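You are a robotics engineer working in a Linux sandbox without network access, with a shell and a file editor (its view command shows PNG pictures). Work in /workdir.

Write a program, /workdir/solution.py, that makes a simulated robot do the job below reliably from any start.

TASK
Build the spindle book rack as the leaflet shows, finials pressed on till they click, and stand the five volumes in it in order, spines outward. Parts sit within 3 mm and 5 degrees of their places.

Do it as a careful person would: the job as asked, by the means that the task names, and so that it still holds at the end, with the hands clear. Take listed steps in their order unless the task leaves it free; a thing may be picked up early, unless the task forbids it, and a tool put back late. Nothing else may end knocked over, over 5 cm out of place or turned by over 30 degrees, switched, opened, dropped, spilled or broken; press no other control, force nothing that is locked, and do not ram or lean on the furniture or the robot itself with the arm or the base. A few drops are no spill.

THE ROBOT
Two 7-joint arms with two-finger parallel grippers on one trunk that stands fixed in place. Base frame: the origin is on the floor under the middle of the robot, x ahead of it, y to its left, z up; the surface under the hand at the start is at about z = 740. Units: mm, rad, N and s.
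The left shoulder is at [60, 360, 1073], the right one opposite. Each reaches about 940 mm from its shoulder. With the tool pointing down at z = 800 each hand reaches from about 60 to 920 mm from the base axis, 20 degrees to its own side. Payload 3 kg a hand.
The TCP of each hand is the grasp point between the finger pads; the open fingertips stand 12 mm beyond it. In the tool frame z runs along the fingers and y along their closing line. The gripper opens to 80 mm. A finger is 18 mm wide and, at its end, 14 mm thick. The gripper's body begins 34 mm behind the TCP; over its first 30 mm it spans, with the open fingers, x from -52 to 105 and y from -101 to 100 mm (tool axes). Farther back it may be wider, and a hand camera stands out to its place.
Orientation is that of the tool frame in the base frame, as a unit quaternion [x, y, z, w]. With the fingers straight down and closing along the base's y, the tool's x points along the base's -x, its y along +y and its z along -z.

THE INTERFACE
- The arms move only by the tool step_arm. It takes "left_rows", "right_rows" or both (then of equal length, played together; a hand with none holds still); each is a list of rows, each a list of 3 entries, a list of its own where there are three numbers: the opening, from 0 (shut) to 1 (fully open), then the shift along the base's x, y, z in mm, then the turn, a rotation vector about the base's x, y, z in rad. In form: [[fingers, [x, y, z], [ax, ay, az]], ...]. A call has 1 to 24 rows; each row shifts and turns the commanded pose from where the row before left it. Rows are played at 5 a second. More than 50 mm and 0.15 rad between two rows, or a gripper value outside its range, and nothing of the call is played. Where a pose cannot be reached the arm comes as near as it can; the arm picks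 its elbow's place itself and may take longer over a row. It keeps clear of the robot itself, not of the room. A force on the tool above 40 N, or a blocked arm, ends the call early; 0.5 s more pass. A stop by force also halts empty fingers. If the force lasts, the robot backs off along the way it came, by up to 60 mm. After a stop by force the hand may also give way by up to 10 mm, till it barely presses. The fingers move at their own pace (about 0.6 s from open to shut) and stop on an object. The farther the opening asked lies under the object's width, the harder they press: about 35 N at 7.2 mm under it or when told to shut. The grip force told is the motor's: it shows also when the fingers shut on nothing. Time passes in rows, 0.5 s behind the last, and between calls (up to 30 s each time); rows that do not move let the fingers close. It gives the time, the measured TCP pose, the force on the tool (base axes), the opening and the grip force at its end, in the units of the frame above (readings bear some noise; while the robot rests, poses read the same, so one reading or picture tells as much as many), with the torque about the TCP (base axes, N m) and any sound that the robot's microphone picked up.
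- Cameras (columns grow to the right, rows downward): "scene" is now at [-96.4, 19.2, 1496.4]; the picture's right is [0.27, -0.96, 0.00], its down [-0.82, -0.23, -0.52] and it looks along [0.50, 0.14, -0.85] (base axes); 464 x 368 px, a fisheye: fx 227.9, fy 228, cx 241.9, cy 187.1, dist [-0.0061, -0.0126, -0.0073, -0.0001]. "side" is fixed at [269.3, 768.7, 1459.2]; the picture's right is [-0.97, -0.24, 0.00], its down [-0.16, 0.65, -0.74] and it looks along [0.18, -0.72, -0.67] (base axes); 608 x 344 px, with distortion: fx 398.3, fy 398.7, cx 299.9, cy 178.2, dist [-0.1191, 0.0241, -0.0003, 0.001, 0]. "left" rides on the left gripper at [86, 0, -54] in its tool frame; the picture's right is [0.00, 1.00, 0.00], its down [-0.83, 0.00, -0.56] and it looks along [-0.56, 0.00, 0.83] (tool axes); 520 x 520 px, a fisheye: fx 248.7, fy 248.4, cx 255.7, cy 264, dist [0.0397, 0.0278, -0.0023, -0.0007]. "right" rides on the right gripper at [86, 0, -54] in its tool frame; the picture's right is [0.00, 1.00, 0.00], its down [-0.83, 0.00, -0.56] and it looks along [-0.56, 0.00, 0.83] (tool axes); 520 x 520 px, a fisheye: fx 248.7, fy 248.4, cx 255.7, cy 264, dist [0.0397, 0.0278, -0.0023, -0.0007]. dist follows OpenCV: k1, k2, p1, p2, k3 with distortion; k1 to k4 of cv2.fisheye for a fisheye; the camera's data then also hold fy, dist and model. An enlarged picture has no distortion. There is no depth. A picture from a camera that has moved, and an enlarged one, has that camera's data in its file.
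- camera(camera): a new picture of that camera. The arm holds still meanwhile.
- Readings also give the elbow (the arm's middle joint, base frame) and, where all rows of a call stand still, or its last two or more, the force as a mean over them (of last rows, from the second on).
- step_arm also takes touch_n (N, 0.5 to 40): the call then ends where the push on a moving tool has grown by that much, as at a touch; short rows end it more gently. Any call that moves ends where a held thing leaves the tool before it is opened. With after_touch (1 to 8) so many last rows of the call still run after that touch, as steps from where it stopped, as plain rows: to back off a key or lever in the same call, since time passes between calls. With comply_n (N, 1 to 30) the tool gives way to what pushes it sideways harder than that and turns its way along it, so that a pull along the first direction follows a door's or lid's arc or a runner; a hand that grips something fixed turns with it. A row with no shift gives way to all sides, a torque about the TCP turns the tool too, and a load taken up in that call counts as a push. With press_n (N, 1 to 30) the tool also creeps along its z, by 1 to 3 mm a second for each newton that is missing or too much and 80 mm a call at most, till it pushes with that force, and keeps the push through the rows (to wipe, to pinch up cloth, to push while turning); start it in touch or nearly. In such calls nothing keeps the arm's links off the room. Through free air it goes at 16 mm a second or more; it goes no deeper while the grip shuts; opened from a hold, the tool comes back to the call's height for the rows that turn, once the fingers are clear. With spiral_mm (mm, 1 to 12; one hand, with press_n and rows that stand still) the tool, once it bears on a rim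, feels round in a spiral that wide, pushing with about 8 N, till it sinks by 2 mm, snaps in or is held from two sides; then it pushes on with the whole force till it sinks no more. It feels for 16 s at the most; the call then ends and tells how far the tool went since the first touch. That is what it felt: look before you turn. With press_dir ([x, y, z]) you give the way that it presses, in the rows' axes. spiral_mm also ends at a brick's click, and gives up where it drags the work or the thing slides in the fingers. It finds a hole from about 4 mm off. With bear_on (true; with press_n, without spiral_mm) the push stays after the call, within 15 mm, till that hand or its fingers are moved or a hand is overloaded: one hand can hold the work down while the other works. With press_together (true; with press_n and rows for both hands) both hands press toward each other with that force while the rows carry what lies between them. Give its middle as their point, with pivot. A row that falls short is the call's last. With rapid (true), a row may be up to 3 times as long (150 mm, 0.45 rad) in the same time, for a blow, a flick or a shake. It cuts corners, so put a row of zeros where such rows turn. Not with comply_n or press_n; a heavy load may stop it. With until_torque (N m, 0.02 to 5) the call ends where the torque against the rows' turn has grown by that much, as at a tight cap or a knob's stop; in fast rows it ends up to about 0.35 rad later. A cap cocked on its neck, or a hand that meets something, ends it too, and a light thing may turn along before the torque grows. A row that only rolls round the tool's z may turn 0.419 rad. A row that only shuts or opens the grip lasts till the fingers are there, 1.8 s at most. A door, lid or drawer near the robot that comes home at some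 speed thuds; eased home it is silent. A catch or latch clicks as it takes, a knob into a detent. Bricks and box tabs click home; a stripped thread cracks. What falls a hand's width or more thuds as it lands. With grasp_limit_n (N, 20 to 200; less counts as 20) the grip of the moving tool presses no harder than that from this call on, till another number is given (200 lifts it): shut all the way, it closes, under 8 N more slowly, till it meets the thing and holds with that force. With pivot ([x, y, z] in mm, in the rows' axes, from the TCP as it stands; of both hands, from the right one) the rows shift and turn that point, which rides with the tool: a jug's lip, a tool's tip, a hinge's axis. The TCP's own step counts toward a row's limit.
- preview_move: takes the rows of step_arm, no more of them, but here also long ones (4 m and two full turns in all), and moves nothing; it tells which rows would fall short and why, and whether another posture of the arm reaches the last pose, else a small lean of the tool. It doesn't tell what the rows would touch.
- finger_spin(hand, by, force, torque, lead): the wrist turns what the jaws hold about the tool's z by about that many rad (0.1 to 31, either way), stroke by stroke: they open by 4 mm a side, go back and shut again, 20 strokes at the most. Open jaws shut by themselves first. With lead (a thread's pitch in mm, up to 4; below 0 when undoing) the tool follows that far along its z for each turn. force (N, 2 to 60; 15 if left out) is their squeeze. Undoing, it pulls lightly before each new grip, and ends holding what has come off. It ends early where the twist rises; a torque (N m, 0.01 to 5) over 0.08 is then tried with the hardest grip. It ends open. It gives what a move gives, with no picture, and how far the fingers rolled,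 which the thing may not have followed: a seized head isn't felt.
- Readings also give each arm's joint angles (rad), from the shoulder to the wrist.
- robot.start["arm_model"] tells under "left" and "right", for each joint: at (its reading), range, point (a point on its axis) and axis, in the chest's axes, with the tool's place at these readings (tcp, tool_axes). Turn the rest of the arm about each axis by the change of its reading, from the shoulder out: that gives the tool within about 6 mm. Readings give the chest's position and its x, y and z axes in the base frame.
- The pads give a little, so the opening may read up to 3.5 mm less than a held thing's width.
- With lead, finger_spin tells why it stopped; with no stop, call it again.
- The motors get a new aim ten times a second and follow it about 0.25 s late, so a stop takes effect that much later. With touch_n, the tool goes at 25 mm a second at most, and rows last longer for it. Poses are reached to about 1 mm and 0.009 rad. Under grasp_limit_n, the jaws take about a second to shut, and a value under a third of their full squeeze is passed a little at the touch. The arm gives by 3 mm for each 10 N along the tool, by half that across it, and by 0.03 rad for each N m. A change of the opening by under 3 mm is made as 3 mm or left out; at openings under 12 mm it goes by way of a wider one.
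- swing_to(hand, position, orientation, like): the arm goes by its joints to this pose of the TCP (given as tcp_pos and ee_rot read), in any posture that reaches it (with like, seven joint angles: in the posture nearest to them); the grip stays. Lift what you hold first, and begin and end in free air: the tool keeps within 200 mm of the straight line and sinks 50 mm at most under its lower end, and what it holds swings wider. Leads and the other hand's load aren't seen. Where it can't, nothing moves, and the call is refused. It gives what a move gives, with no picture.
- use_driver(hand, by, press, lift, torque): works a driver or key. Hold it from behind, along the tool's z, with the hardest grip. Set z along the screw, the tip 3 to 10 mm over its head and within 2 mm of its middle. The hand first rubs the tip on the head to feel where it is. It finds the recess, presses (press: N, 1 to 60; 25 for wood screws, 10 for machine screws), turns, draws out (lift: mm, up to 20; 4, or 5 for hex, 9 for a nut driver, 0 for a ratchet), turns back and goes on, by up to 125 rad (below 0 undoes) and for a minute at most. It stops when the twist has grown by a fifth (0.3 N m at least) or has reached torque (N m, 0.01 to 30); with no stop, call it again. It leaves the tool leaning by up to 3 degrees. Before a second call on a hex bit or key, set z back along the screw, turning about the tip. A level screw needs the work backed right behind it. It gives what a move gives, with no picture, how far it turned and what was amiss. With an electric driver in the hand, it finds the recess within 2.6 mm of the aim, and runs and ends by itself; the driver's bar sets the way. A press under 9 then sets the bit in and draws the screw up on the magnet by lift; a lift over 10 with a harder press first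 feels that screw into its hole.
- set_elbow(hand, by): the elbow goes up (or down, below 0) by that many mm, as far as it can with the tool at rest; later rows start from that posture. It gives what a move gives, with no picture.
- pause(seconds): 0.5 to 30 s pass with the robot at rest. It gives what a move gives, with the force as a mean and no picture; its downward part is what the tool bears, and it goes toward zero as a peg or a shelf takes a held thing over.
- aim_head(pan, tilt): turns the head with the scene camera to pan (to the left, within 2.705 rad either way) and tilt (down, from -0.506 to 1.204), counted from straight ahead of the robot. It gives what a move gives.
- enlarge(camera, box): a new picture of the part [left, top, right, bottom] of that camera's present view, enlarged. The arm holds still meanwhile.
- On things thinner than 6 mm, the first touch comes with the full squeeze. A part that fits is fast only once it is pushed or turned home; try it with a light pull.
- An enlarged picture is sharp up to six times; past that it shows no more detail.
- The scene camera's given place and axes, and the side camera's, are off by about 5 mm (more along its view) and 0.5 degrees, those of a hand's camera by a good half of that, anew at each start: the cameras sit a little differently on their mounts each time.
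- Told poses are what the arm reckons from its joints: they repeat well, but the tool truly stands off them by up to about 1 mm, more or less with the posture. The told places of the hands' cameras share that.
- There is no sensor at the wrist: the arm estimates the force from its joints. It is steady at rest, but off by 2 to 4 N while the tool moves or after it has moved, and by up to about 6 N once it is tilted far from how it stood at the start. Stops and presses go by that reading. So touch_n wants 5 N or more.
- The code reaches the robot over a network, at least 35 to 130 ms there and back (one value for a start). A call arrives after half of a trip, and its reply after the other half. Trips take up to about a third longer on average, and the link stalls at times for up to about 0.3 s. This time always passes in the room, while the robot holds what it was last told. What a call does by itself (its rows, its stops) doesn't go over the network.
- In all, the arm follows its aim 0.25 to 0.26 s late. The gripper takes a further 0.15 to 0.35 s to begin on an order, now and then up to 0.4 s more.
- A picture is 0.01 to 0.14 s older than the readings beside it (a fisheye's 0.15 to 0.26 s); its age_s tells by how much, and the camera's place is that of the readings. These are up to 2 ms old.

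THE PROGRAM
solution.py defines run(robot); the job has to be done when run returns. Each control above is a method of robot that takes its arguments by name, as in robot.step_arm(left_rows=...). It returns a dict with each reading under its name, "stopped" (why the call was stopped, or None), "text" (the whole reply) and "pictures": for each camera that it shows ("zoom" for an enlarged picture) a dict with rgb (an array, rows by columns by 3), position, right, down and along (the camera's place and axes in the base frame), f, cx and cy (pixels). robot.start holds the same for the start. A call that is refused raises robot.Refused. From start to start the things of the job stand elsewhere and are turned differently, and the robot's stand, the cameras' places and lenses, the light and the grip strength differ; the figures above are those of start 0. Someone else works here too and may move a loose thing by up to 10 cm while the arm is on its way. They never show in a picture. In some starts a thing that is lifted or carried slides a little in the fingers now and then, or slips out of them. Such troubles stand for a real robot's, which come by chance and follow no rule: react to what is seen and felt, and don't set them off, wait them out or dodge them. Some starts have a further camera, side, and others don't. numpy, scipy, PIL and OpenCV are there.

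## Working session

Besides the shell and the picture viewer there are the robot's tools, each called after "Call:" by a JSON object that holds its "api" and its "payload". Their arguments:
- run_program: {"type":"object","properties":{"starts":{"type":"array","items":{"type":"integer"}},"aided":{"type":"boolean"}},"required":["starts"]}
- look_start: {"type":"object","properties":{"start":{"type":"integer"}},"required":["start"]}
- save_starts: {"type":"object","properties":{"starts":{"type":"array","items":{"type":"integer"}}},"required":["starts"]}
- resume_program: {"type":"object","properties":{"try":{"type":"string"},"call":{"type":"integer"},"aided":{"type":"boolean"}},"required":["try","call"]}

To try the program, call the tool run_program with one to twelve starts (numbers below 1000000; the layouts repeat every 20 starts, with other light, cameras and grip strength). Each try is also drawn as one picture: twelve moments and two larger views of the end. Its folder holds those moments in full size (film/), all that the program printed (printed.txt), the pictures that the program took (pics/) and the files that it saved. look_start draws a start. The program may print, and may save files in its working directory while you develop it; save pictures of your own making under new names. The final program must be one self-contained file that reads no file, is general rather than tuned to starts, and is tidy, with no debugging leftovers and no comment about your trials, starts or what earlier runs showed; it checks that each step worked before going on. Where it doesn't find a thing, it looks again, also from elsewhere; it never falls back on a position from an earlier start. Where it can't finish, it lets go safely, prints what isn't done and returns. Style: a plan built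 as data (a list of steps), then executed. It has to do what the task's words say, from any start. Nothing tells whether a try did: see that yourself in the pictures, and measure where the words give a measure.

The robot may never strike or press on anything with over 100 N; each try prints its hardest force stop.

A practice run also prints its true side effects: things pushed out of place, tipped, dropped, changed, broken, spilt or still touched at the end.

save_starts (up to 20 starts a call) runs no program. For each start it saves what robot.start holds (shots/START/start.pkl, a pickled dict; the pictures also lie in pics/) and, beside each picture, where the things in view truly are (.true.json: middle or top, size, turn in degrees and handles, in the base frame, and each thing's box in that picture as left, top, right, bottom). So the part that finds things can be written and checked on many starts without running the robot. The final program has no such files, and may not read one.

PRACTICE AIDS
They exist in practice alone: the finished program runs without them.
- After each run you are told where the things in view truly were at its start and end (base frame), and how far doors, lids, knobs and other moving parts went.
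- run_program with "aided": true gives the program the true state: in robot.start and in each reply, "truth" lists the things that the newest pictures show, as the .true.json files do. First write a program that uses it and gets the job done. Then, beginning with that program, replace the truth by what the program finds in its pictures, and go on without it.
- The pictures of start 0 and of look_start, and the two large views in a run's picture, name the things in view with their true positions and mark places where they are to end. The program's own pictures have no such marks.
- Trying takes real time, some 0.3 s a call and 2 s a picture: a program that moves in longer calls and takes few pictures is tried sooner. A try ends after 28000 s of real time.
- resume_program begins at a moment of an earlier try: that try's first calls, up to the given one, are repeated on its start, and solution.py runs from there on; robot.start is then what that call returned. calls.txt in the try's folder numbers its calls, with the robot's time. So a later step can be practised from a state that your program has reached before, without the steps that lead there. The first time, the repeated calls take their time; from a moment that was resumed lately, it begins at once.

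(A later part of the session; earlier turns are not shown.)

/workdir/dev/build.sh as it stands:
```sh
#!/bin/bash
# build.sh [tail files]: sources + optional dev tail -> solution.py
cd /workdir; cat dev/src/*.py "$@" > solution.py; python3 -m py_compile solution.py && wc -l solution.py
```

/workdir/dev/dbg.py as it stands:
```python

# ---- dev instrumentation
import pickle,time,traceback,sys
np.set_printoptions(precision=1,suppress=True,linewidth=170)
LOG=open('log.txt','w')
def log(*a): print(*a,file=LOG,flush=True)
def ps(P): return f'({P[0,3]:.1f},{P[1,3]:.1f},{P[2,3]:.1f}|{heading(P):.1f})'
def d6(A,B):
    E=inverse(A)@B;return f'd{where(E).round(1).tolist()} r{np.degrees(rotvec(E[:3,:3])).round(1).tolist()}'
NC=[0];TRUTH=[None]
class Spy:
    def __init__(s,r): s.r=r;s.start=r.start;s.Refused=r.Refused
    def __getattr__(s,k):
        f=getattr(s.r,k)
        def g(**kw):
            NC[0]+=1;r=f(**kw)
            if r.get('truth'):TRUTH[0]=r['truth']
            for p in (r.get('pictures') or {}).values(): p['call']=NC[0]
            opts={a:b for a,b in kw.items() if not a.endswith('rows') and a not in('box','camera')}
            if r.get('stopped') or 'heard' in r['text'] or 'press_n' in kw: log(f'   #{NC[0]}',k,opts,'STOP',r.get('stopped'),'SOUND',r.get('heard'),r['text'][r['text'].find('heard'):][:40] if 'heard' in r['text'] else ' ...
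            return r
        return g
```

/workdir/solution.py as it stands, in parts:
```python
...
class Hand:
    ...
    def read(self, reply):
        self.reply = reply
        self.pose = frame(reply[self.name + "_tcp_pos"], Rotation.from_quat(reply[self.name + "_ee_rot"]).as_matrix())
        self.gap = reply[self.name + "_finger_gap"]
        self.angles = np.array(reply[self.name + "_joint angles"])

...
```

View /workdir/runs/080_start408/film.png

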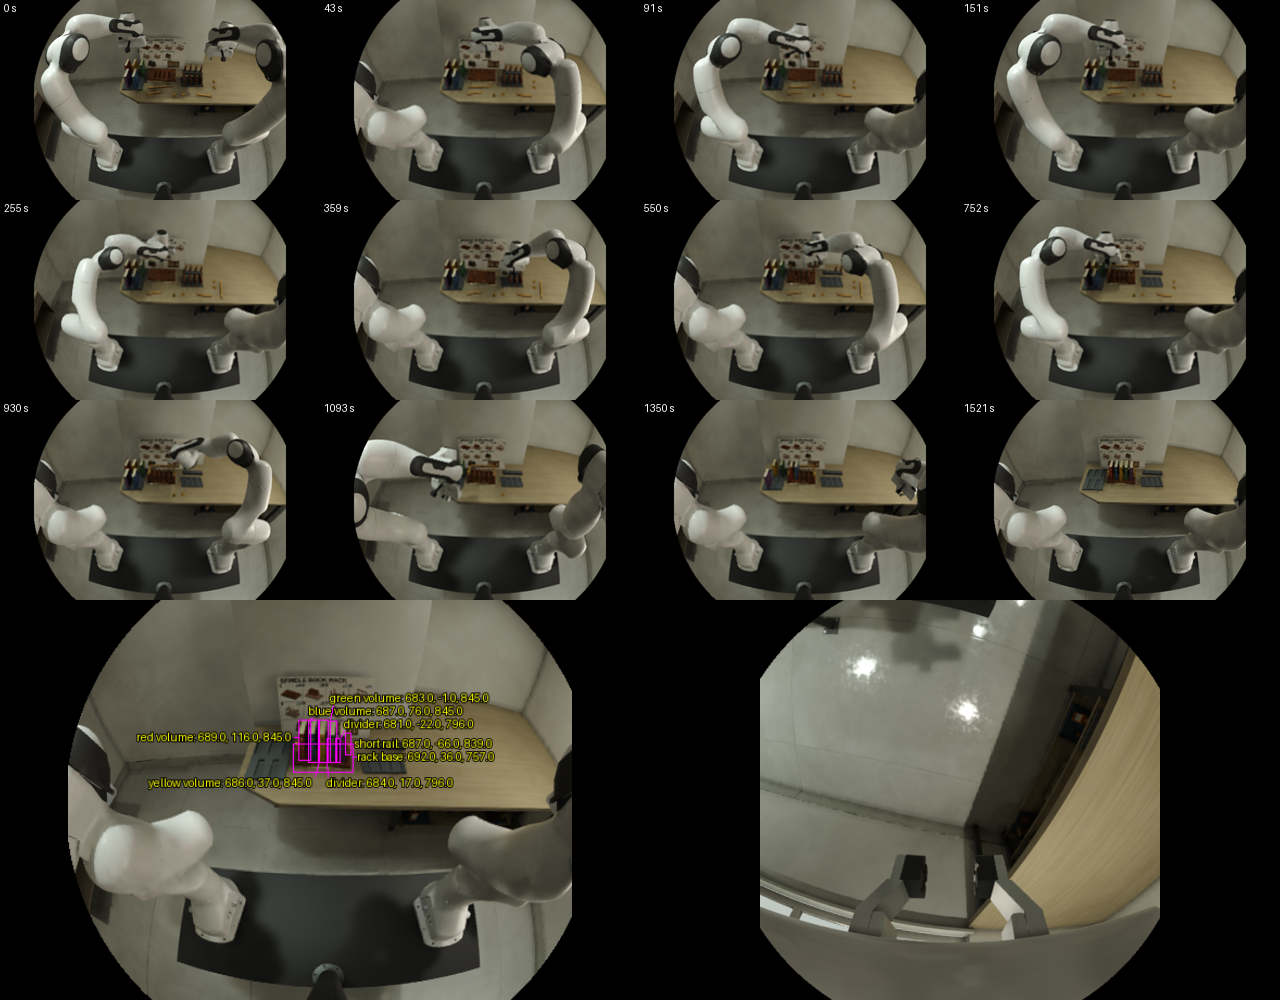

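View /workdir/runs/080_start409/film.png

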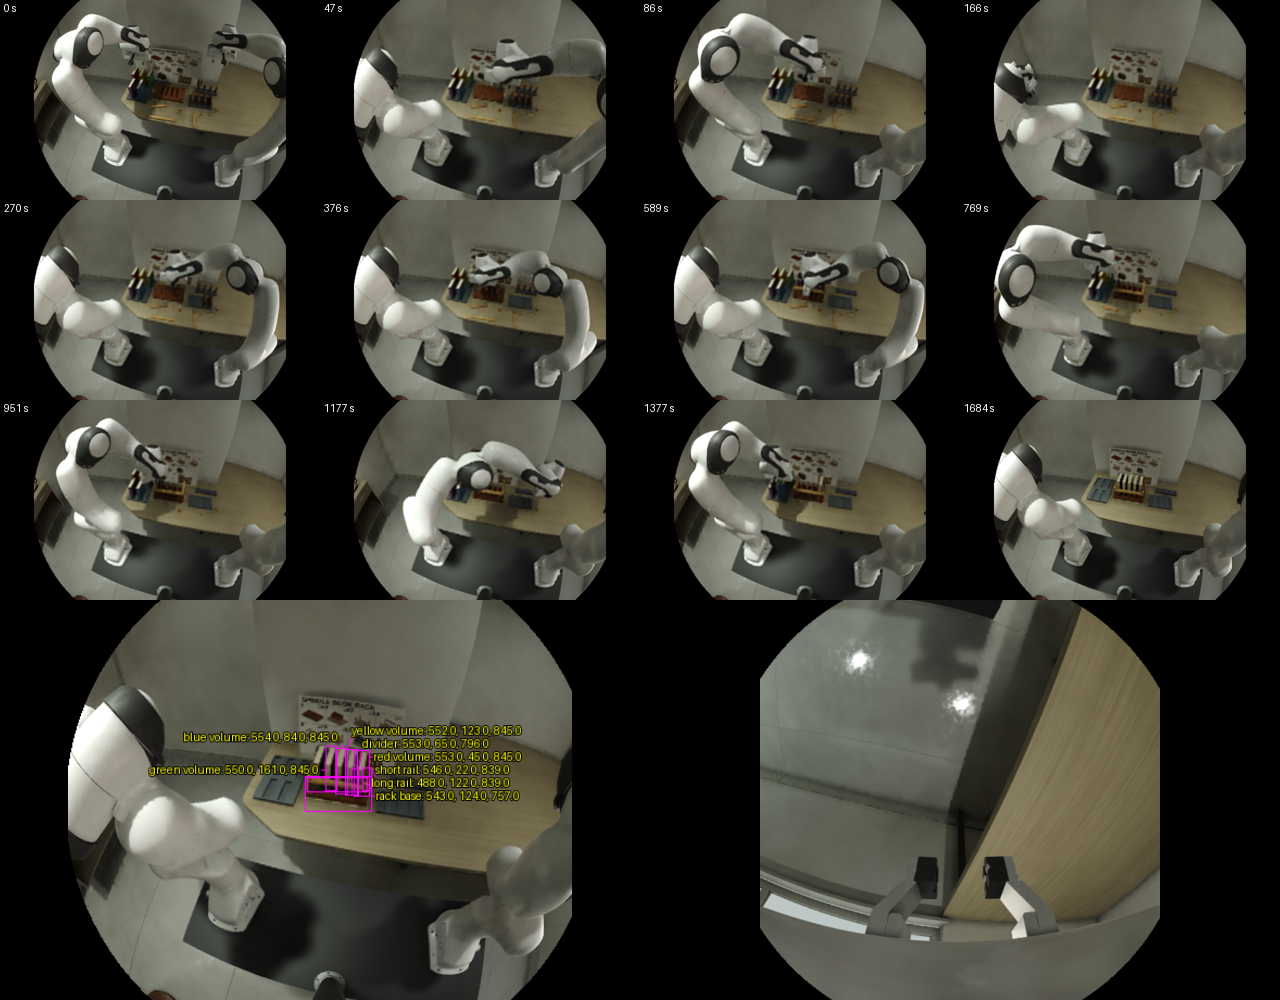

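```bash
cd /workdir; ls runs/080_start408 runs/080_start408/film; cp solution.py tmp/solution_plain_080.py; ls tmp | head -80
```

```text
runs/080_start408:
calls.txt
film
film.png
pics
printed.txt
solution.py

runs/080_start408/film:
00_0s.png
01_43s.png
02_91s.png
03_151s.png
04_255s.png
05_359s.png
06_550s.png
07_752s.png
08_930s.png
09_1093s.png
10_1350s.png
11_1521s.png
a.png
a.txt
b.png
b.txt
b2.py
bk.npy
bk.py
c1.py
cal.pkl
divs.py
drops.py
drops.txt
dryA.txt
dry_0.png
dry_039_start106.png
dry_040_start112.png
dry_040_start113.png
dry_040_start114.png
dry_040_start115.png
dry_040_start116.png
dry_040_start118.png
dry_041_start132.png
dry_041_start136.png
dry_044_start203.png
dry_044_start208.png
dry_046_start208.png
dry_046_start211.png
dry_049_start258.png
dry_1.png
dry_10.png
dry_11.png
dry_12.png
dry_13.png
dry_14.png
dry_15.png
dry_16.png
dry_17.png
dry_18.png
dry_19.png
dry_2.png
dry_3.png
dry_4.png
dry_5.png
dry_6.png
dry_7.png
dry_8.png
dry_9.png
dry_g0.png
dry_g1.png
dry_g10.png
dry_g11.png
dry_g12.png
dry_g13.png
dry_g14.png
dry_g15.png
dry_g16.png
dry_g17.png
dry_g18.png
dry_g19.png
dry_g2.png
dry_g20.png
dry_g21.png
dry_g22.png
dry_g23.png
dry_g24.png
dry_g25.png
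dry_g26.png
dry_g27.png
dry_g28.png
dry_g29.png
dry_g3.png
dry_g4.png
dry_g5.png
dry_g6.png
dry_g7.png
dry_g8.png
dry_g9.png
e1.py
e2.py
e3.py
```

```bash
cd /workdir; dev/build.sh dev/dbg.py dev/t_main.py dev/t_go.py; python3 -c "import ast;ast.parse(open('solution.py').read())"; grep -n "UNTIL\|INJECT" solution.py | head; cat dev/t_go.py; wc -l solution.py; cat dev/sm.sh
```

```text
2717 solution.py
2713:            if name==globals().get('UNTIL'):break

def run(robot):
    job=begin(robot);t=time.time()
    steps=[('survey',Job.survey),('room',Job.make_room)]+[(s.name,Job.build_up_to,s) for s in SEATS]+[('withdraw',Job.withdraw)]
    try:
        for name,*f in steps:
            if name==globals().get('UNTIL'):break
            if globals().get('FROM') and name!=FROM and not STATES: continue
            mark(job,name);job.attempt(*f)
    except Exception: log(traceback.format_exc());print(name,traceback.format_exc().split('\n')[-2][-70:]);log('ABANDON');job.abandon()
    finish(job);verdict(job)
2717 solution.py
#!/bin/bash
# sm.sh RUN : troubles and stops with the step they came in
for d in /workdir/runs/$1*; do echo "== $(basename $d) $(tail -1 $d/printed.txt | cut -c1-80)"; awk '/^#[0-9]+ [a-z_]+/{step=$0} /!!/{m=$0; sub(/^ */,"",m); if(m!=last||step!=ls)print substr(step,1,40) " | " substr(m,1,120); last=m; ls=step}' $d/log.txt | head -${2:-12}; done
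```

Call:
{"api": "run_program", "payload": {"starts": [410,411,412,413,414,415,416,417,418,419,420,421], "aided": true}}

```text
start 410: the program ran to its end; ended at 1368 s after 928 calls; force stops 0; side effects: none; picture: runs/081_start410/film.png
truly, at the start (base frame, mm): rack base middle [675.0, 58.0, 757.0], turned -94.0 degrees; spindle middle [795.0, -110.0, 796.0], turned 0.0 degrees; spindle middle [795.0, -160.0, 796.0], turned 0.0 degrees; spindle middle [795.0, -210.0, 796.0], turned 0.0 degrees; spindle middle [795.0, -260.0, 796.0], turned 0.0 degrees; long rail middle [477.0, 43.0, 747.0], turned -99.0 degrees; short rail middle [546.0, 137.0, 747.0], turned 12.0 degrees; short rail middle [554.0, -26.0, 747.0], turned 5.0 degrees; divider middle [685.0, -113.0, 784.0], turned -90.0 degrees; divider middle [685.0, -161.0, 784.0], turned -90.0 degrees; divider middle [685.0, -209.0, 784.0], turned -90.0 degrees; divider middle [685.0, -257.0, 784.0], turned -90.0 degrees; red volume middle [763.0, 381.0, 817.0], turned -90.0 degrees; blue volume middle [627.0, 282.0, 817.0], turned -90.0 degrees; yellow volume middle [763.0, 315.0, 817.0], turned -90.0 degrees; green volume middle [763.0, 249.0, 817.0], turned -90.0 degrees
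truly, at the end (base frame, mm): rack base middle [675.0, 58.0, 757.0], turned -94.0 degrees; spindle middle [739.0, 155.0, 808.0], turned 40.0 degrees; spindle middle [724.0, -48.0, 808.0], turned 11.0 degrees; spindle middle [627.0, 163.0, 808.0], turned 26.0 degrees; spindle middle [612.0, -40.0, 808.0], turned 11.0 degrees; long rail middle [732.0, 54.0, 839.0], turned -94.0 degrees; short rail middle [669.0, -44.0, 839.0], turned -94.0 degrees; short rail middle [684.0, 160.0, 839.0], turned -94.0 degrees; divider middle [671.0, 118.0, 796.0], turned -94.0 degrees; divider middle [668.0, 78.0, 796.0], turned -94.0 degrees; divider middle [665.0, 39.0, 796.0], turned -94.0 degrees; divider middle [663.0, 0.0, 796.0], turned -94.0 degrees; red volume middle [674.0, 137.0, 845.0], turned -95.0 degrees; blue volume middle [671.0, 98.0, 845.0], turned -94.0 degrees; yellow volume middle [669.0, 58.0, 845.0], turned -94.0 degrees; green volume middle [665.0, 20.0, 845.0], turned -94.0 degrees
off: 0 clicks 4 316 MB

start 411: the program ran to its end; ended at 1582 s after 998 calls; force stops 0; side effects: none; picture: runs/081_start411/film.png
truly, at the start (base frame, mm): rack base middle [766.0, 12.0, 757.0], turned -95.0 degrees; spindle middle [845.0, -160.0, 796.0], turned 0.0 degrees; spindle middle [845.0, -210.0, 796.0], turned 0.0 degrees; spindle middle [845.0, -260.0, 796.0], turned 0.0 degrees; spindle middle [845.0, -310.0, 796.0], turned 0.0 degrees; long rail middle [634.0, -32.0, 747.0], turned -98.0 degrees; short rail middle [569.0, -101.0, 747.0], turned 179.0 degrees; short rail middle [506.0, 39.0, 747.0], turned -175.0 degrees; divider middle [740.0, -169.0, 784.0], turned -86.0 degrees; divider middle [744.0, -216.0, 784.0],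 turned -86.0 degrees; divider middle [747.0, -264.0, 784.0], turned -86.0 degrees; divider middle [750.0, -312.0, 784.0], turned -86.0 degrees; red volume middle [813.0, 331.0, 817.0], turned -90.0 degrees; blue volume middle [677.0, 232.0, 817.0], turned -90.0 degrees; yellow volume middle [813.0, 265.0, 817.0], turned -90.0 degrees; green volume middle [813.0, 199.0, 817.0], turned -90.0 degrees
truly, at the end (base frame, mm): rack base middle [735.0, 15.0, 757.0], turned -94.0 degrees; spindle middle [798.0, 113.0, 808.0], turned 42.0 degrees; spindle middle [783.0, -90.0, 808.0], turned 11.0 degrees; spindle middle [686.0, 121.0, 808.0], turned 42.0 degrees; spindle middle [672.0, -82.0, 808.0], turned 27.0 degrees; long rail middle [790.0, 12.0, 839.0], turned -94.0 degrees; short rail middle [728.0, -87.0, 839.0], turned -94.0 degrees; short rail middle [743.0, 117.0, 839.0], turned -94.0 degrees; divider middle [731.0, 75.0, 796.0], turned -94.0 degrees; divider middle [729.0, 36.0, 796.0], turned -94.0 degrees; divider middle [725.0, -3.0, 796.0], turned -94.0 degrees; divider middle [722.0, -43.0, 796.0], turned -94.0 degrees; red volume middle [732.0, 95.0, 845.0], turned -94.0 degrees; blue volume middle [729.0, 55.0, 845.0], turned -95.0 degrees; yellow volume middle [726.0, 18.0, 845.0], turned -94.0 degrees; green volume middle [724.0, -23.0, 845.0], turned -94.0 degrees
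off: 0 clicks 4 310 MB

start 412: the program ran to its end; ended at 1424 s after 917 calls; force stops 0; side effects: none; picture: runs/081_start412/film.png
truly, at the start (base frame, mm): rack base middle [655.0, 65.0, 757.0], turned -81.0 degrees; spindle middle [745.0, -110.0, 796.0], turned 0.0 degrees; spindle middle [745.0, -160.0, 796.0], turned 0.0 degrees; spindle middle [745.0, -210.0, 796.0], turned 0.0 degrees; spindle middle [745.0, -260.0, 796.0], turned 0.0 degrees; long rail middle [535.0, 70.0, 747.0], turned -90.0 degrees; short rail middle [462.0, 146.0, 747.0], turned -12.0 degrees; short rail middle [457.0, -17.0, 747.0], turned 145.0 degrees; divider middle [601.0, -158.0, 784.0], turned -72.0 degrees; divider middle [616.0, -204.0, 784.0], turned -72.0 degrees; divider middle [631.0, -250.0, 784.0], turned -72.0 degrees; divider middle [646.0, -295.0, 784.0], turned -72.0 degrees; red volume middle [696.0, 397.0, 817.0], turned -88.0 degrees; blue volume middle [564.0, 293.0, 817.0], turned -88.0 degrees; yellow volume middle [698.0, 331.0, 817.0], turned -88.0 degrees; green volume middle [701.0, 265.0, 817.0], turned -88.0 degrees
truly, at the end (base frame, mm): rack base middle [655.0, 65.0, 757.0], turned -81.0 degrees; spindle middle [695.0, 175.0, 808.0], turned 39.0 degrees; spindle middle [725.0, -27.0, 808.0], turned 9.0 degrees; spindle middle [584.0, 158.0, 808.0], turned 23.0 degrees; spindle middle [615.0, -44.0, 808.0], turned 9.0 degrees; long rail middle [710.0, 74.0, 839.0], turned -81.0 degrees; short rail middle [671.0, -36.0, 839.0], turned -81.0 degrees; short rail middle [639.0, 167.0, 839.0], turned -82.0 degrees; divider middle [638.0, 123.0, 796.0], turned -81.0 degrees; divider middle [644.0, 83.0, 796.0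], turned -81.0 degrees; divider middle [650.0, 45.0, 796.0], turned -82.0 degrees; divider middle [656.0, 6.0, 796.0], turned -81.0 degrees; red volume middle [635.0, 143.0, 845.0], turned -81.0 degrees; blue volume middle [642.0, 104.0, 845.0], turned -81.0 degrees; yellow volume middle [647.0, 63.0, 845.0], turned -81.0 degrees; green volume middle [653.0, 26.0, 845.0], turned -82.0 degrees
off: 0 clicks 4 315 MB

start 413: the program ran to its end; ended at 1639 s after 1077 calls; force stops 0; side effects: none; picture: runs/081_start413/film.png
truly, at the start (base frame, mm): rack base middle [577.0, 110.0, 757.0], turned -90.0 degrees; spindle middle [637.0, -81.0, 796.0], turned -4.0 degrees; spindle middle [634.0, -131.0, 796.0], turned -4.0 degrees; spindle middle [630.0, -181.0, 796.0], turned -4.0 degrees; spindle middle [627.0, -231.0, 796.0], turned -4.0 degrees; long rail middle [308.0, 47.0, 747.0], turned -90.0 degrees; short rail middle [435.0, 163.0, 747.0], turned -7.0 degrees; short rail middle [414.0, 28.0, 747.0], turned -116.0 degrees; divider middle [524.0, -73.0, 784.0], turned -90.0 degrees; divider middle [524.0, -121.0, 784.0], turned -90.0 degrees; divider middle [524.0, -169.0, 784.0], turned -90.0 degrees; divider middle [524.0, -217.0, 784.0], turned -90.0 degrees; red volume middle [613.0, 431.0, 817.0], turned -90.0 degrees; blue volume middle [477.0, 332.0, 817.0], turned -90.0 degrees; yellow volume middle [613.0, 365.0, 817.0], turned -90.0 degrees; green volume middle [613.0, 299.0, 817.0], turned -90.0 degrees
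truly, at the end (base frame, mm): rack base middle [549.0, 111.0, 757.0], turned -90.0 degrees; spindle middle [605.0, 213.0, 808.0], turned -45.0 degrees; spindle middle [605.0, 9.0, 808.0], turned -1.0 degrees; spindle middle [493.0, 213.0, 808.0], turned 45.0 degrees; spindle middle [493.0, 9.0, 808.0], turned 31.0 degrees; long rail middle [606.0, 111.0, 839.0], turned -90.0 degrees; short rail middle [550.0, 212.0, 839.0], turned -90.0 degrees; short rail middle [550.0, 9.0, 839.0], turned -90.0 degrees; divider middle [541.0, 170.0, 796.0], turned -90.0 degrees; divider middle [541.0, 130.0, 796.0], turned -90.0 degrees; divider middle [541.0, 91.0, 796.0], turned -90.0 degrees; divider middle [541.0, 52.0, 796.0], turned -90.0 degrees; red volume middle [541.0, 189.0, 845.0], turned -90.0 degrees; blue volume middle [541.0, 150.0, 845.0], turned -90.0 degrees; yellow volume middle [540.0, 111.0, 845.0], turned -90.0 degrees; green volume middle [542.0, 71.0, 845.0], turned -90.0 degrees
off: 0 clicks 4 316 MB

start 414: the program ran to its end; ended at 1650 s after 1050 calls; force stops 0; side effects: none; picture: runs/081_start414/film.png
truly, at the start (base frame, mm): rack base middle [573.0, 81.0, 757.0], turned -96.0 degrees; spindle middle [637.0, -129.0, 796.0], turned 2.0 degrees; spindle middle [639.0, -179.0, 796.0], turned 2.0 degrees; spindle middle [640.0, -229.0, 796.0], turned 2.0 degrees; spindle middle [641.0, -279.0, 796.0], turned 2.0 degrees; long rail middle [323.0, 95.0, 747.0], turned -94.0 degrees; short rail middle [401.0, 148.0, 747.0], turned -8.0 degrees; short rail middle [384.0, -250.0, 747.0], turned 73.0 degrees; divider middle [539.0, -121.0, 784.0], turned -91.0 degrees; divider middle [538.0, -169.0, 784.0], turned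 -91.0 degrees; divider middle [537.0, -217.0, 784.0], turned -91.0 degrees; divider middle [536.0, -265.0, 784.0], turned -91.0 degrees; red volume middle [601.0, 401.0, 817.0], turned -90.0 degrees; blue volume middle [465.0, 302.0, 817.0], turned -90.0 degrees; yellow volume middle [601.0, 335.0, 817.0], turned -90.0 degrees; green volume middle [600.0, 269.0, 817.0], turned -90.0 degrees
truly, at the end (base frame, mm): rack base middle [554.0, 84.0, 757.0], turned -95.0 degrees; spindle middle [620.0, 180.0, 808.0], turned -5.0 degrees; spindle middle [600.0, -22.0, 808.0], turned 10.0 degrees; spindle middle [508.0, 190.0, 808.0], turned 40.0 degrees; spindle middle [489.0, -13.0, 808.0], turned 41.0 degrees; long rail middle [610.0, 79.0, 839.0], turned -95.0 degrees; short rail middle [545.0, -18.0, 839.0], turned -95.0 degrees; short rail middle [564.0, 186.0, 839.0], turned -95.0 degrees; divider middle [552.0, 144.0, 796.0], turned -95.0 degrees; divider middle [548.0, 104.0, 796.0], turned -95.0 degrees; divider middle [545.0, 65.0, 796.0], turned -95.0 degrees; divider middle [541.0, 26.0, 796.0], turned -95.0 degrees; red volume middle [554.0, 162.0, 845.0], turned -96.0 degrees; blue volume middle [550.0, 125.0, 845.0], turned -95.0 degrees; yellow volume middle [545.0, 85.0, 845.0], turned -96.0 degrees; green volume middle [543.0, 45.0, 845.0], turned -95.0 degrees
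off: 0 clicks 4 311 MB

start 415: the program ran to its end; ended at 1889 s after 1156 calls; force stops 0; side effects: none; picture: runs/081_start415/film.png
truly, at the start (base frame, mm): rack base middle [710.0, 170.0, 757.0], turned -90.0 degrees; spindle middle [798.0, 4.0, 796.0], turned -2.0 degrees; spindle middle [796.0, -46.0, 796.0], turned -2.0 degrees; spindle middle [794.0, -96.0, 796.0], turned -2.0 degrees; spindle middle [792.0, -146.0, 796.0], turned -2.0 degrees; long rail middle [811.0, 188.0, 747.0], turned 90.0 degrees; short rail middle [523.0, 296.0, 747.0], turned 13.0 degrees; short rail middle [640.0, -266.0, 747.0], turned -155.0 degrees; divider middle [694.0, 7.0, 784.0], turned -89.0 degrees; divider middle [694.0, -41.0, 784.0], turned -89.0 degrees; divider middle [695.0, -89.0, 784.0], turned -89.0 degrees; divider middle [695.0, -137.0, 784.0], turned -89.0 degrees; red volume middle [763.0, 481.0, 817.0], turned -90.0 degrees; blue volume middle [627.0, 382.0, 817.0], turned -90.0 degrees; yellow volume middle [763.0, 415.0, 817.0], turned -90.0 degrees; green volume middle [763.0, 349.0, 817.0], turned -90.0 degrees
truly, at the end (base frame, mm): rack base middle [528.0, 170.0, 757.0], turned -90.0 degrees; spindle middle [583.0, 272.0, 808.0], turned 32.0 degrees; spindle middle [585.0, 68.0, 808.0], turned 16.0 degrees; spindle middle [473.0, 68.0, 808.0], turned 31.0 degrees; spindle middle [471.0, 271.0, 808.0], turned 46.0 degrees; long rail middle [585.0, 170.0, 839.0], turned 90.0 degrees; short rail middle [528.0, 272.0, 839.0], turned -90.0 degrees; short rail middle [530.0, 68.0, 839.0], turned -90.0 degrees; divider middle [519.0, 229.0, 796.0], turned -90.0 degrees; divider middle [520.0, 189.0, 796.0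], turned -90.0 degrees; divider middle [520.0, 150.0, 796.0], turned -90.0 degrees; divider middle [521.0, 110.0, 796.0], turned -90.0 degrees; red volume middle [520.0, 247.0, 845.0], turned -90.0 degrees; blue volume middle [520.0, 209.0, 845.0], turned -89.0 degrees; yellow volume middle [520.0, 170.0, 845.0], turned -90.0 degrees; green volume middle [521.0, 130.0, 845.0], turned -89.0 degrees
off: 0 clicks 4 307 MB

start 416: the program ran to its end; ended at 1500 s after 961 calls; force stops 0; side effects: none; picture: runs/081_start416/film.png
truly, at the start (base frame, mm): rack base middle [716.0, -31.0, 757.0], turned -89.0 degrees; spindle middle [798.0, -228.0, 796.0], turned -1.0 degrees; spindle middle [798.0, -278.0, 796.0], turned -1.0 degrees; spindle middle [797.0, -328.0, 796.0], turned -1.0 degrees; spindle middle [796.0, -378.0, 796.0], turned -1.0 degrees; long rail middle [586.0, -26.0, 747.0], turned -101.0 degrees; short rail middle [531.0, 197.0, 747.0], turned 167.0 degrees; short rail middle [533.0, -225.0, 747.0], turned -114.0 degrees; divider middle [691.0, -200.0, 784.0], turned -93.0 degrees; divider middle [689.0, -248.0, 784.0], turned -93.0 degrees; divider middle [686.0, -296.0, 784.0], turned -93.0 degrees; divider middle [684.0, -344.0, 784.0], turned -93.0 degrees; red volume middle [763.0, 281.0, 817.0], turned -90.0 degrees; blue volume middle [627.0, 182.0, 817.0], turned -90.0 degrees; yellow volume middle [763.0, 215.0, 817.0], turned -90.0 degrees; green volume middle [763.0, 149.0, 817.0], turned -90.0 degrees
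truly, at the end (base frame, mm): rack base middle [696.0, -31.0, 757.0], turned -89.0 degrees; spindle middle [749.0, 72.0, 808.0], turned 32.0 degrees; spindle middle [754.0, -132.0, 808.0], turned 16.0 degrees; spindle middle [638.0, 69.0, 808.0], turned 47.0 degrees; spindle middle [643.0, -134.0, 808.0], turned 16.0 degrees; long rail middle [752.0, -30.0, 839.0], turned -89.0 degrees; short rail middle [698.0, -133.0, 839.0], turned -89.0 degrees; short rail middle [694.0, 70.0, 839.0], turned -88.0 degrees; divider middle [687.0, 27.0, 796.0], turned -89.0 degrees; divider middle [688.0, -12.0, 796.0], turned -89.0 degrees; divider middle [689.0, -51.0, 796.0], turned -89.0 degrees; divider middle [689.0, -91.0, 796.0], turned -88.0 degrees; red volume middle [686.0, 46.0, 845.0], turned -89.0 degrees; blue volume middle [688.0, 8.0, 845.0], turned -89.0 degrees; yellow volume middle [688.0, -31.0, 845.0], turned -89.0 degrees; green volume middle [689.0, -70.0, 845.0], turned -89.0 degrees
off: 0 clicks 4 315 MB

start 417: the program ran to its end; ended at 1637 s after 1069 calls; force stops 0; side effects: none; picture: runs/081_start417/film.png
truly, at the start (base frame, mm): rack base middle [679.0, 63.0, 757.0], turned -90.0 degrees; spindle middle [711.0, -122.0, 796.0], turned -3.0 degrees; spindle middle [708.0, -172.0, 796.0], turned -3.0 degrees; spindle middle [706.0, -222.0, 796.0], turned -3.0 degrees; spindle middle [703.0, -272.0, 796.0], turned -3.0 degrees; long rail middle [539.0, 77.0, 747.0], turned -84.0 degrees; short rail middle [433.0, 140.0, 747.0], turned 8.0 degrees; short rail middle [460.0, -79.0, 747.0], turned 153.0 degrees; divider middle [573.0, -114.0, 784.0], turned -79.0 degrees; divider middle [582.0, -161.0, 784.0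], turned -79.0 degrees; divider middle [591.0, -209.0, 784.0], turned -79.0 degrees; divider middle [600.0, -256.0, 784.0], turned -79.0 degrees; red volume middle [713.0, 381.0, 817.0], turned -90.0 degrees; blue volume middle [577.0, 282.0, 817.0], turned -90.0 degrees; yellow volume middle [713.0, 315.0, 817.0], turned -90.0 degrees; green volume middle [713.0, 249.0, 817.0], turned -90.0 degrees
truly, at the end (base frame, mm): rack base middle [640.0, 64.0, 757.0], turned -89.0 degrees; spindle middle [695.0, 167.0, 808.0], turned 78.0 degrees; spindle middle [697.0, -37.0, 808.0], turned 15.0 degrees; spindle middle [584.0, 165.0, 808.0], turned 31.0 degrees; spindle middle [585.0, -39.0, 808.0], turned 16.0 degrees; long rail middle [697.0, 65.0, 839.0], turned -89.0 degrees; short rail middle [642.0, -38.0, 839.0], turned -89.0 degrees; short rail middle [640.0, 166.0, 839.0], turned -89.0 degrees; divider middle [632.0, 123.0, 796.0], turned -89.0 degrees; divider middle [633.0, 84.0, 796.0], turned -89.0 degrees; divider middle [632.0, 44.0, 796.0], turned -90.0 degrees; divider middle [633.0, 5.0, 796.0], turned -89.0 degrees; red volume middle [632.0, 142.0, 845.0], turned -89.0 degrees; blue volume middle [632.0, 104.0, 845.0], turned -89.0 degrees; yellow volume middle [632.0, 65.0, 845.0], turned -89.0 degrees; green volume middle [633.0, 24.0, 845.0], turned -89.0 degrees
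off: 0 clicks 4 322 MB

start 418: the program ran to its end; ended at 1618 s after 1072 calls; force stops 0; side effects: none; picture: runs/081_start418/film.png
truly, at the start (base frame, mm): rack base middle [658.0, 18.0, 757.0], turned -93.0 degrees; spindle middle [745.0, -160.0, 796.0], turned 0.0 degrees; spindle middle [745.0, -210.0, 796.0], turned 0.0 degrees; spindle middle [745.0, -260.0, 796.0], turned 0.0 degrees; spindle middle [745.0, -310.0, 796.0], turned 0.0 degrees; long rail middle [531.0, -61.0, 747.0], turned -95.0 degrees; short rail middle [435.0, 174.0, 747.0], turned -164.0 degrees; short rail middle [475.0, -75.0, 747.0], turned -11.0 degrees; divider middle [649.0, -168.0, 784.0], turned -93.0 degrees; divider middle [647.0, -215.0, 784.0], turned -93.0 degrees; divider middle [644.0, -263.0, 784.0], turned -93.0 degrees; divider middle [642.0, -311.0, 784.0], turned -93.0 degrees; red volume middle [713.0, 331.0, 817.0], turned -90.0 degrees; blue volume middle [577.0, 232.0, 817.0], turned -90.0 degrees; yellow volume middle [713.0, 265.0, 817.0], turned -90.0 degrees; green volume middle [713.0, 199.0, 817.0], turned -90.0 degrees
truly, at the end (base frame, mm): rack base middle [647.0, 19.0, 757.0], turned -93.0 degrees; spindle middle [708.0, 118.0, 808.0], turned 43.0 degrees; spindle middle [698.0, -85.0, 808.0], turned 10.0 degrees; spindle middle [596.0, 123.0, 808.0], turned 43.0 degrees; spindle middle [586.0, -80.0, 808.0], turned 29.0 degrees; long rail middle [703.0, 17.0, 839.0], turned -93.0 degrees; short rail middle [643.0, -83.0, 839.0], turned -93.0 degrees; short rail middle [652.0, 120.0, 839.0], turned -92.0 degrees; divider middle [642.0, 79.0, 796.0], turned -93.0 degrees; divider middle [639.0, 39.0,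 796.0], turned -93.0 degrees; divider middle [637.0, 0.0, 796.0], turned -93.0 degrees; divider middle [636.0, -39.0, 796.0], turned -93.0 degrees; red volume middle [643.0, 99.0, 845.0], turned -93.0 degrees; blue volume middle [641.0, 58.0, 845.0], turned -93.0 degrees; yellow volume middle [638.0, 20.0, 845.0], turned -93.0 degrees; green volume middle [637.0, -19.0, 845.0], turned -93.0 degrees
off: 0 clicks 4 309 MB

start 419: the program ran to its end; ended at 1586 s after 1011 calls; force stops 1, the hardest at 40 N; side effects: none; picture: runs/081_start419/film.png
truly, at the start (base frame, mm): rack base middle [507.0, 35.0, 757.0], turned -91.0 degrees; spindle middle [595.0, -160.0, 796.0], turned 0.0 degrees; spindle middle [595.0, -210.0, 796.0], turned 0.0 degrees; spindle middle [595.0, -260.0, 796.0], turned 0.0 degrees; spindle middle [595.0, -310.0, 796.0], turned 0.0 degrees; long rail middle [391.0, 30.0, 747.0], turned -87.0 degrees; short rail middle [342.0, 86.0, 747.0], turned -6.0 degrees; short rail middle [302.0, -255.0, 747.0], turned -149.0 degrees; divider middle [454.0, -146.0, 784.0], turned -74.0 degrees; divider middle [467.0, -193.0, 784.0], turned -74.0 degrees; divider middle [480.0, -239.0, 784.0], turned -74.0 degrees; divider middle [493.0, -285.0, 784.0], turned -74.0 degrees; red volume middle [563.0, 331.0, 817.0], turned -90.0 degrees; blue volume middle [427.0, 232.0, 817.0], turned -90.0 degrees; yellow volume middle [563.0, 265.0, 817.0], turned -90.0 degrees; green volume middle [563.0, 199.0, 817.0], turned -90.0 degrees
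truly, at the end (base frame, mm): rack base middle [503.0, 37.0, 757.0], turned -91.0 degrees; spindle middle [560.0, 138.0, 808.0], turned 44.0 degrees; spindle middle [557.0, -66.0, 808.0], turned 14.0 degrees; spindle middle [448.0, 140.0, 808.0], turned 45.0 degrees; spindle middle [446.0, -64.0, 808.0], turned 44.0 degrees; long rail middle [559.0, 36.0, 839.0], turned -91.0 degrees; short rail middle [502.0, -65.0, 839.0], turned -91.0 degrees; short rail middle [505.0, 139.0, 839.0], turned -91.0 degrees; divider middle [496.0, 97.0, 796.0], turned 90.0 degrees; divider middle [495.0, 57.0, 796.0], turned -91.0 degrees; divider middle [495.0, 17.0, 796.0], turned -91.0 degrees; divider middle [494.0, -22.0, 796.0], turned -91.0 degrees; red volume middle [496.0, 118.0, 845.0], turned -91.0 degrees; blue volume middle [495.0, 78.0, 845.0], turned -90.0 degrees; yellow volume middle [495.0, 37.0, 845.0], turned -91.0 degrees; green volume middle [495.0, -2.0, 845.0], turned -91.0 degrees
off: 0 clicks 4 327 MB

start 420: the program ran to its end; ended at 2463 s after 1492 calls; force stops 0; side effects: none; picture: runs/081_start420/film.png
truly, at the start (base frame, mm): rack base middle [518.0, 125.0, 757.0], turned -90.0 degrees; spindle middle [580.0, -64.0, 796.0], turned 1.0 degrees; spindle middle [581.0, -114.0, 796.0], turned 1.0 degrees; spindle middle [581.0, -164.0, 796.0], turned 1.0 degrees; spindle middle [582.0, -214.0, 796.0], turned 1.0 degrees; long rail middle [361.0, 132.0, 747.0], turned -78.0 degrees; short rail middle [299.0, 255.0, 747.0], turned 1.0 degrees; short rail middle [337.0, -110.0, 747.0], turned 163.0 degrees; divider middle [478.0, -110.0, 784.0], turned -90.0 degrees; divider middle [478.0, -158.0, 784.0], turned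 -90.0 degrees; divider middle [478.0, -206.0, 784.0], turned -90.0 degrees; divider middle [478.0, -254.0, 784.0], turned -90.0 degrees; red volume middle [553.0, 432.0, 817.0], turned -95.0 degrees; blue volume middle [409.0, 346.0, 817.0], turned -95.0 degrees; yellow volume middle [547.0, 366.0, 817.0], turned -95.0 degrees; green volume middle [541.0, 300.0, 817.0], turned -95.0 degrees
truly, at the end (base frame, mm): rack base middle [499.0, 125.0, 757.0], turned -90.0 degrees; spindle middle [554.0, 228.0, 808.0], turned -44.0 degrees; spindle middle [556.0, 24.0, 808.0], turned -1.0 degrees; spindle middle [442.0, 227.0, 808.0], turned 45.0 degrees; spindle middle [444.0, 23.0, 808.0], turned 30.0 degrees; long rail middle [555.0, 126.0, 839.0], turned -89.0 degrees; short rail middle [500.0, 23.0, 839.0], turned -89.0 degrees; short rail middle [499.0, 227.0, 839.0], turned -89.0 degrees; divider middle [492.0, 66.0, 796.0], turned -90.0 degrees; divider middle [490.0, 185.0, 796.0], turned -90.0 degrees; divider middle [490.0, 145.0, 796.0], turned -90.0 degrees; divider middle [491.0, 106.0, 796.0], turned -90.0 degrees; red volume middle [490.0, 205.0, 845.0], turned -90.0 degrees; blue volume middle [492.0, 167.0, 845.0], turned -90.0 degrees; yellow volume middle [491.0, 125.0, 845.0], turned -90.0 degrees; green volume middle [493.0, 86.0, 845.0], turned -89.0 degrees
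off: volume 2:[-2.8, 1.0, 0.0]t0 1 clicks 4 326 MB

start 421: the program ran to its end; ended at 1737 s after 1081 calls; force stops 0; side effects: none; picture: runs/081_start421/film.png
truly, at the start (base frame, mm): rack base middle [510.0, 18.0, 757.0], turned 86.0 degrees; spindle middle [595.0, -164.0, 796.0], turned -4.0 degrees; spindle middle [592.0, -214.0, 796.0], turned -4.0 degrees; spindle middle [588.0, -264.0, 796.0], turned -4.0 degrees; spindle middle [585.0, -314.0, 796.0], turned -4.0 degrees; long rail middle [352.0, 43.0, 747.0], turned -87.0 degrees; short rail middle [288.0, -11.0, 747.0], turned -14.0 degrees; short rail middle [322.0, -290.0, 747.0], turned 176.0 degrees; divider middle [485.0, -163.0, 784.0], turned -90.0 degrees; divider middle [485.0, -211.0, 784.0], turned -90.0 degrees; divider middle [485.0, -259.0, 784.0], turned -90.0 degrees; divider middle [485.0, -307.0, 784.0], turned -90.0 degrees; red volume middle [553.0, 338.0, 817.0], turned -98.0 degrees; blue volume middle [405.0, 259.0, 817.0], turned -98.0 degrees; yellow volume middle [544.0, 273.0, 817.0], turned -98.0 degrees; green volume middle [535.0, 207.0, 817.0], turned -98.0 degrees
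truly, at the end (base frame, mm): rack base middle [510.0, 18.0, 757.0], turned 86.0 degrees; spindle middle [448.0, -80.0, 808.0], turned 11.0 degrees; spindle middle [461.0, 124.0, 808.0], turned 41.0 degrees; spindle middle [560.0, -86.0, 808.0], turned 11.0 degrees; spindle middle [573.0, 117.0, 808.0], turned -48.0 degrees; long rail middle [455.0, 22.0, 839.0], turned -94.0 degrees; short rail middle [504.0, -84.0, 839.0], turned 86.0 degrees; short rail middle [518.0, 121.0, 839.0], turned 86.0 degrees; divider middle [514.0, -41.0, 796.0], turned -93.0 degrees; divider middle [517.0, -2.0, 796.0], turned -94.0 degrees; divider middle [520.0, 37.0, 796.0], turned -94.0 degrees; divider middle [522.0, 77.0, 796.0], turned -94.0 degrees; red volume middle [513.0, -60.0, 845.0], turned 86.0 degrees; blue volume middle [516.0, -22.0, 845.0], turned 86.0 degrees; yellow volume middle [520.0, 17.0, 845.0], turned 86.0 degrees; green volume middle [521.0, 57.0, 845.0], turned 86.0 degrees
off: 0 clicks 4 323 MB
```

```bash
cd /workdir; dev/build.sh; dev/sm.sh 081 10; dev/py dev/books.py 081 | tail -30; sed -n 541,680p dev/src/60_job.py
```

```text
2520 solution.py
== 081_start410 off: 0 clicks 4 316 MB
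== 081_start411 off: 0 clicks 4 310 MB
#640 install back right finial | !! the finial lies otherwise than it did
== 081_start412 off: 0 clicks 4 315 MB
#679 install front right finial | !! the finial lies otherwise than it did
== 081_start413 off: 0 clicks 4 316 MB
#723 install front left finial | !! the finial slipped out of the jaws
== 081_start414 off: 0 clicks 4 311 MB
#625 install back right finial | !! the finial slipped out of the jaws
#729 install front left finial | !! the finial lies otherwise than it did
== 081_start415 off: 0 clicks 4 307 MB
#531 install back rail | !! the fingers met something on their way to the long rail
#554 install back rail | !! the long rail is not where it was
== 081_start416 off: 0 clicks 4 315 MB
#614 install back right finial | !! the finial lies otherwise than it did
== 081_start417 off: 0 clicks 4 322 MB
#198 install divider 1 | !! the divider slipped out of the jaws
#497 install back rail | !! the long rail slipped out of the jaws
#698 install back left finial | !! the finial lies otherwise than it did
== 081_start418 off: 0 clicks 4 309 MB
#727 install front left finial | !! the finial lies otherwise than it did
#881 install volume 2 | !! the blue volume slipped out of the jaws
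== 081_start419 off: 0 clicks 4 327 MB
#98 make_room | !! the rack is not where it was
#885 install volume 3 | !! the right arm does not reach that far
== 081_start420 off: volume 2:[-2.8, 1.0, 0.0]t0 1 clicks 4 326 MB
#186 install divider 1 | !! the divider slipped out of the jaws
#343 install divider 4 | !! the finial slipped out of the jaws
#460 install divider 4 | !! there is no room for the fingers behind the base
#460 install divider 4 | !! the divider cannot be got at
#504 install divider 4 | !! there is no room for the fingers behind the base
#504 install divider 4 | !! the divider cannot be got at
#543 install divider 4 | !! there is no room for the fingers behind the base
#543 install divider 4 | !! the divider is not where it was
#596 install divider 4 | !! the divider slipped out of the jaws
#1199 install front right finial | !! the finial slipped out of the jaws
== 081_start421 off: 0 clicks 4 323 MB
#575 install back right finial | !! the finial slipped out of the jaws
#729 install front left finial | !! the finial lies otherwise than it did
k hand Fx Fy sumdy dy0 sumdz sumrx Tload Track ix iy 48
mean [ 2.5   0.96 -0.32  0.11  0.    0.   -0.34  0.   -0.52 -0.24 -0.6   0.15]
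sd   [1.12 0.2  0.96 0.85 0.   0.   2.78 0.   0.62 0.47 1.04 0.88]
corr Fy [ 0.07  0.21  0.15  1.     nan   nan  0.27   nan  0.13 -0.24  0.13  0.54]
corr Fx [ 0.16  0.15  1.    0.15   nan   nan  0.1    nan  0.1  -0.1   0.46  0.1 ]
1 [-0.33  0.1 ] [1.25 0.81]
2 [-0.67  0.25] [0.94 0.72]
3 [-0.28 -0.38] [0.77 0.96]
4 [0.   0.47] [0.62 0.63]
sd Fy+sumdy 0.8496629233603956 0.11249999999999998 Fy-iy 0.8303697302340017 -0.041666666666666706 Fx-ix 1.037874346788773 0.27708333333333335

    def shelve(self, hand, way):
        """Feels a volume into its bay and lets it down, leaning it for the finger to get past the one to its left."""
        mouth = hand.load.kind.mouth
        for aside in (0, 2, -2, 4, -4):
            place = self.world.rack @ way.target @ shift(aside)
            hand.line(place @ shift(z=mouth + 2) @ inverse(hand.held))
            if not hand.line(place @ shift(z=26) @ inverse(hand.held), 4, touch_n=10):
                break
            hand.rise(5)
        else:
            return False
        for lean in (1, 2):
            tool = place @ shift(-0.4 * lean) @ turn(Y, lean) @ inverse(hand.held)
            hand.line(shift(z=24) @ tool)
            hand.line(shift(z=0.5) @ tool, 4, touch_n=8)
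            if hand.pose[2, 3] - tool[2, 3] < 5:
                break
        return True

    def push_on(self, hand, way):
        """Feels a finial onto its pin along the camera's line of sight, pushes it home and gives whether it went on."""
        mouth, target = hand.load.kind.mouth, self.over(hand, way, 0)
        sight = unit(np.cross(target[:3, 1], Z))
        for off in (0, 1.3, -1.3, 2.6, -2.6, 3.9, -3.9):
            tool = shift(*off * sight) @ target
            hand.line(shift(z=mouth + 3) @ tool)
            hand.line(tool, 2, touch_n=7)
            if hand.pose[2, 3] - target[2, 3] < 3.2:
                hand.line(shift(z=-11) @ tool, 1.5, touch_n=28)
                return True
            hand.rise(target[2, 3] + mouth + 3 - hand.pose[2, 3])
        return False

    def inspect(self, hand, seat):
        """The pose of the part in this seat, counted from its place; None if it is not seen there."""
        world, thing = self.world, self.world.seated(seat)
        view = hand.look(thing.kind.shape.boxes.grown(25).at(thing.pose).corners())
        self.measure_rack([view], seat.pose)
        if seat in VOLUME_SEATS:
            found = fit(thing.kind.shape, thing.pose, [view], (1.5, 3, 1, 0.5, 1.5, 1), world.screens(thing))
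        else:
            found = refit(thing.kind.shape, thing.pose, [view], (1.5, 3, 3, 3, 3, 1), [shift(z=z) for z in (0, 6, 12)],
                          world.screens(thing))
        return inverse(thing.pose) @ found.pose if found.support > GLIMPSED else None

    def place(self, seat):
        """Puts a part into this seat, and gives whether it plainly sits right. A lap joint hides that from view, and
        a divider that met something may have tipped in its slot."""
        if any(hand.load and hand.load.part != seat.part for hand in self.hands):
            self.empty_hands()
        hand = next((hand for hand in self.hands if hand.load), None) or self.fetch(seat)
        clicks = hand.clicks
        lower = {DIVIDER: self.slot, FINIAL: self.push_on}.get(hand.load.kind.shape, self.insert)
        lower = self.shelve if seat in VOLUME_SEATS else lower
        for _ in range(2):
            way = self.bring(hand, seat)
            self.aim(hand, seat, way)
            if lower(hand, way):
                break
            hand.rise(20)
        else:
            self.empty_hands()
            raise Trouble(f"the {seat.name} does not go in")
        thing = self.let_go(hand)
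        thing.seat, thing.pose = seat, self.world.rack @ seat.pose
        plain = {"divider": not hand.knocked, "short rail": False, "finial": hand.clicks > clicks}.get(seat.part, True)
        return plain and seat.holds(self.inspect(hand, seat))

    def press(self, seat):
        """Presses a part home with the shut fingers. Gives how much too high it is felt to sit, and how it is seen."""
        world, thing = self.world, self.world.seated(seat)
        way = way_to_press(world, self.hands, thing)
        if way.cost == np.inf:
            raise Cramped(f"there is no room to press on the {seat.name}")
        hand, tool = way.hand, inverse(world.rack) @ way.tool
        hand.set_fingers(0)
        self.travel(hand, shift(z=LOOK_RISE) @ way.tool)
        self.watch_rack(hand)
        self.move(hand, shift(z=LOOK_RISE) @ world.rack @ tool)
        self.inspect(hand, seat)
        tool = world.rack @ tool
        hand.line(shift(z=20) @ tool)
        hand.line(shift(z=-14) @ tool, 2, touch_n=32 if seat in FINIAL_SEATS else 12)
        felt = hand.pose[2, 3] - tool[2, 3]
        hand.line(shift(z=LOOK_RISE) @ tool)
        return felt, self.inspect(hand, seat)

    def install(self, seat):
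        """Sees to it that this seat has its part, and that the part sits right."""
        world = self.world
        if not world.seated(seat) and self.place(seat):
            return
        thing, (felt, seen) = world.seated(seat), self.press(seat)
        if -6 < felt < 2.8 and (seat not in VOLUME_SEATS or seen is None or seat.holds(seen)):
            return
        if felt <= -6 or seen is None:
            world.lose(thing)
            raise Trouble(f"the {seat.name} is not in its place")
        if seat not in FINIAL_SEATS or length(seen[:2, 3]) > 7:  # pulling at a finial on its pin would wreck the rack
            thing.seat, thing.pose, thing.examined = None, thing.pose @ seen, False
        raise Trouble(f"the {seat.name} does not sit right")

    def dig_out(self, thing):
        """Gets a thing that lies in the rack back onto the table, and first the fitted parts that are in the way.
        One that is due next and can be taken is left there."""
        world = self.world
        out = blockers(world, self.hands, thing)
        due = next(seat for seat in SEATS if not world.seated(seat))
        for part in out + [thing] if out or thing.part != due.part else ():
            self.empty_hands()
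            seat, part.seat = part.seat or first_seat(world, part), None
            if not self.put_within_reach(part, world.before(seat, world.rack, part), seat):
                self.stir(part)
                raise Cramped(f"the {part.part} cannot be got out of the rack")

    def build_up_to(self, seat):
        """Fills this seat, and before it those whose parts had to come out again."""
        world = self.world
        for thing in world.loose():
            if world.over_rack(thing) and not any(thing is hand.load for hand in self.hands):
                self.dig_out(thing)
        for due in SEATS[:SEATS.index(seat) + 1]:
            if due is seat or not world.seated(due):
                self.install(due)

    def withdraw(self):
        self.empty_hands()
        for hand in self.hands:
            self.park(hand)

    def abandon(self):
        """Puts any load back, or else down on what lies under it, and takes the hands away."""
        with contextlib.suppress(Trouble, self.robot.Refused):
            self.attempt(Job.withdraw)
        for hand in self.hands:
            with contextlib.suppress(Trouble, self.robot.Refused):
                if hand.load:
                    hand.line(shift(z=TABLE - hand.body().lowest(hand.pose)) @ hand.pose, 5, touch_n=6)
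                    self.let_go(hand)
numpy/lib/_function_base_impl.py:3065: RuntimeWarning: invalid value encountered in divide
  c /= stddev[:, None]
numpy/lib/_function_base_impl.py:3066: RuntimeWarning: invalid value encountered in divide
  c /= stddev[None, :]
```

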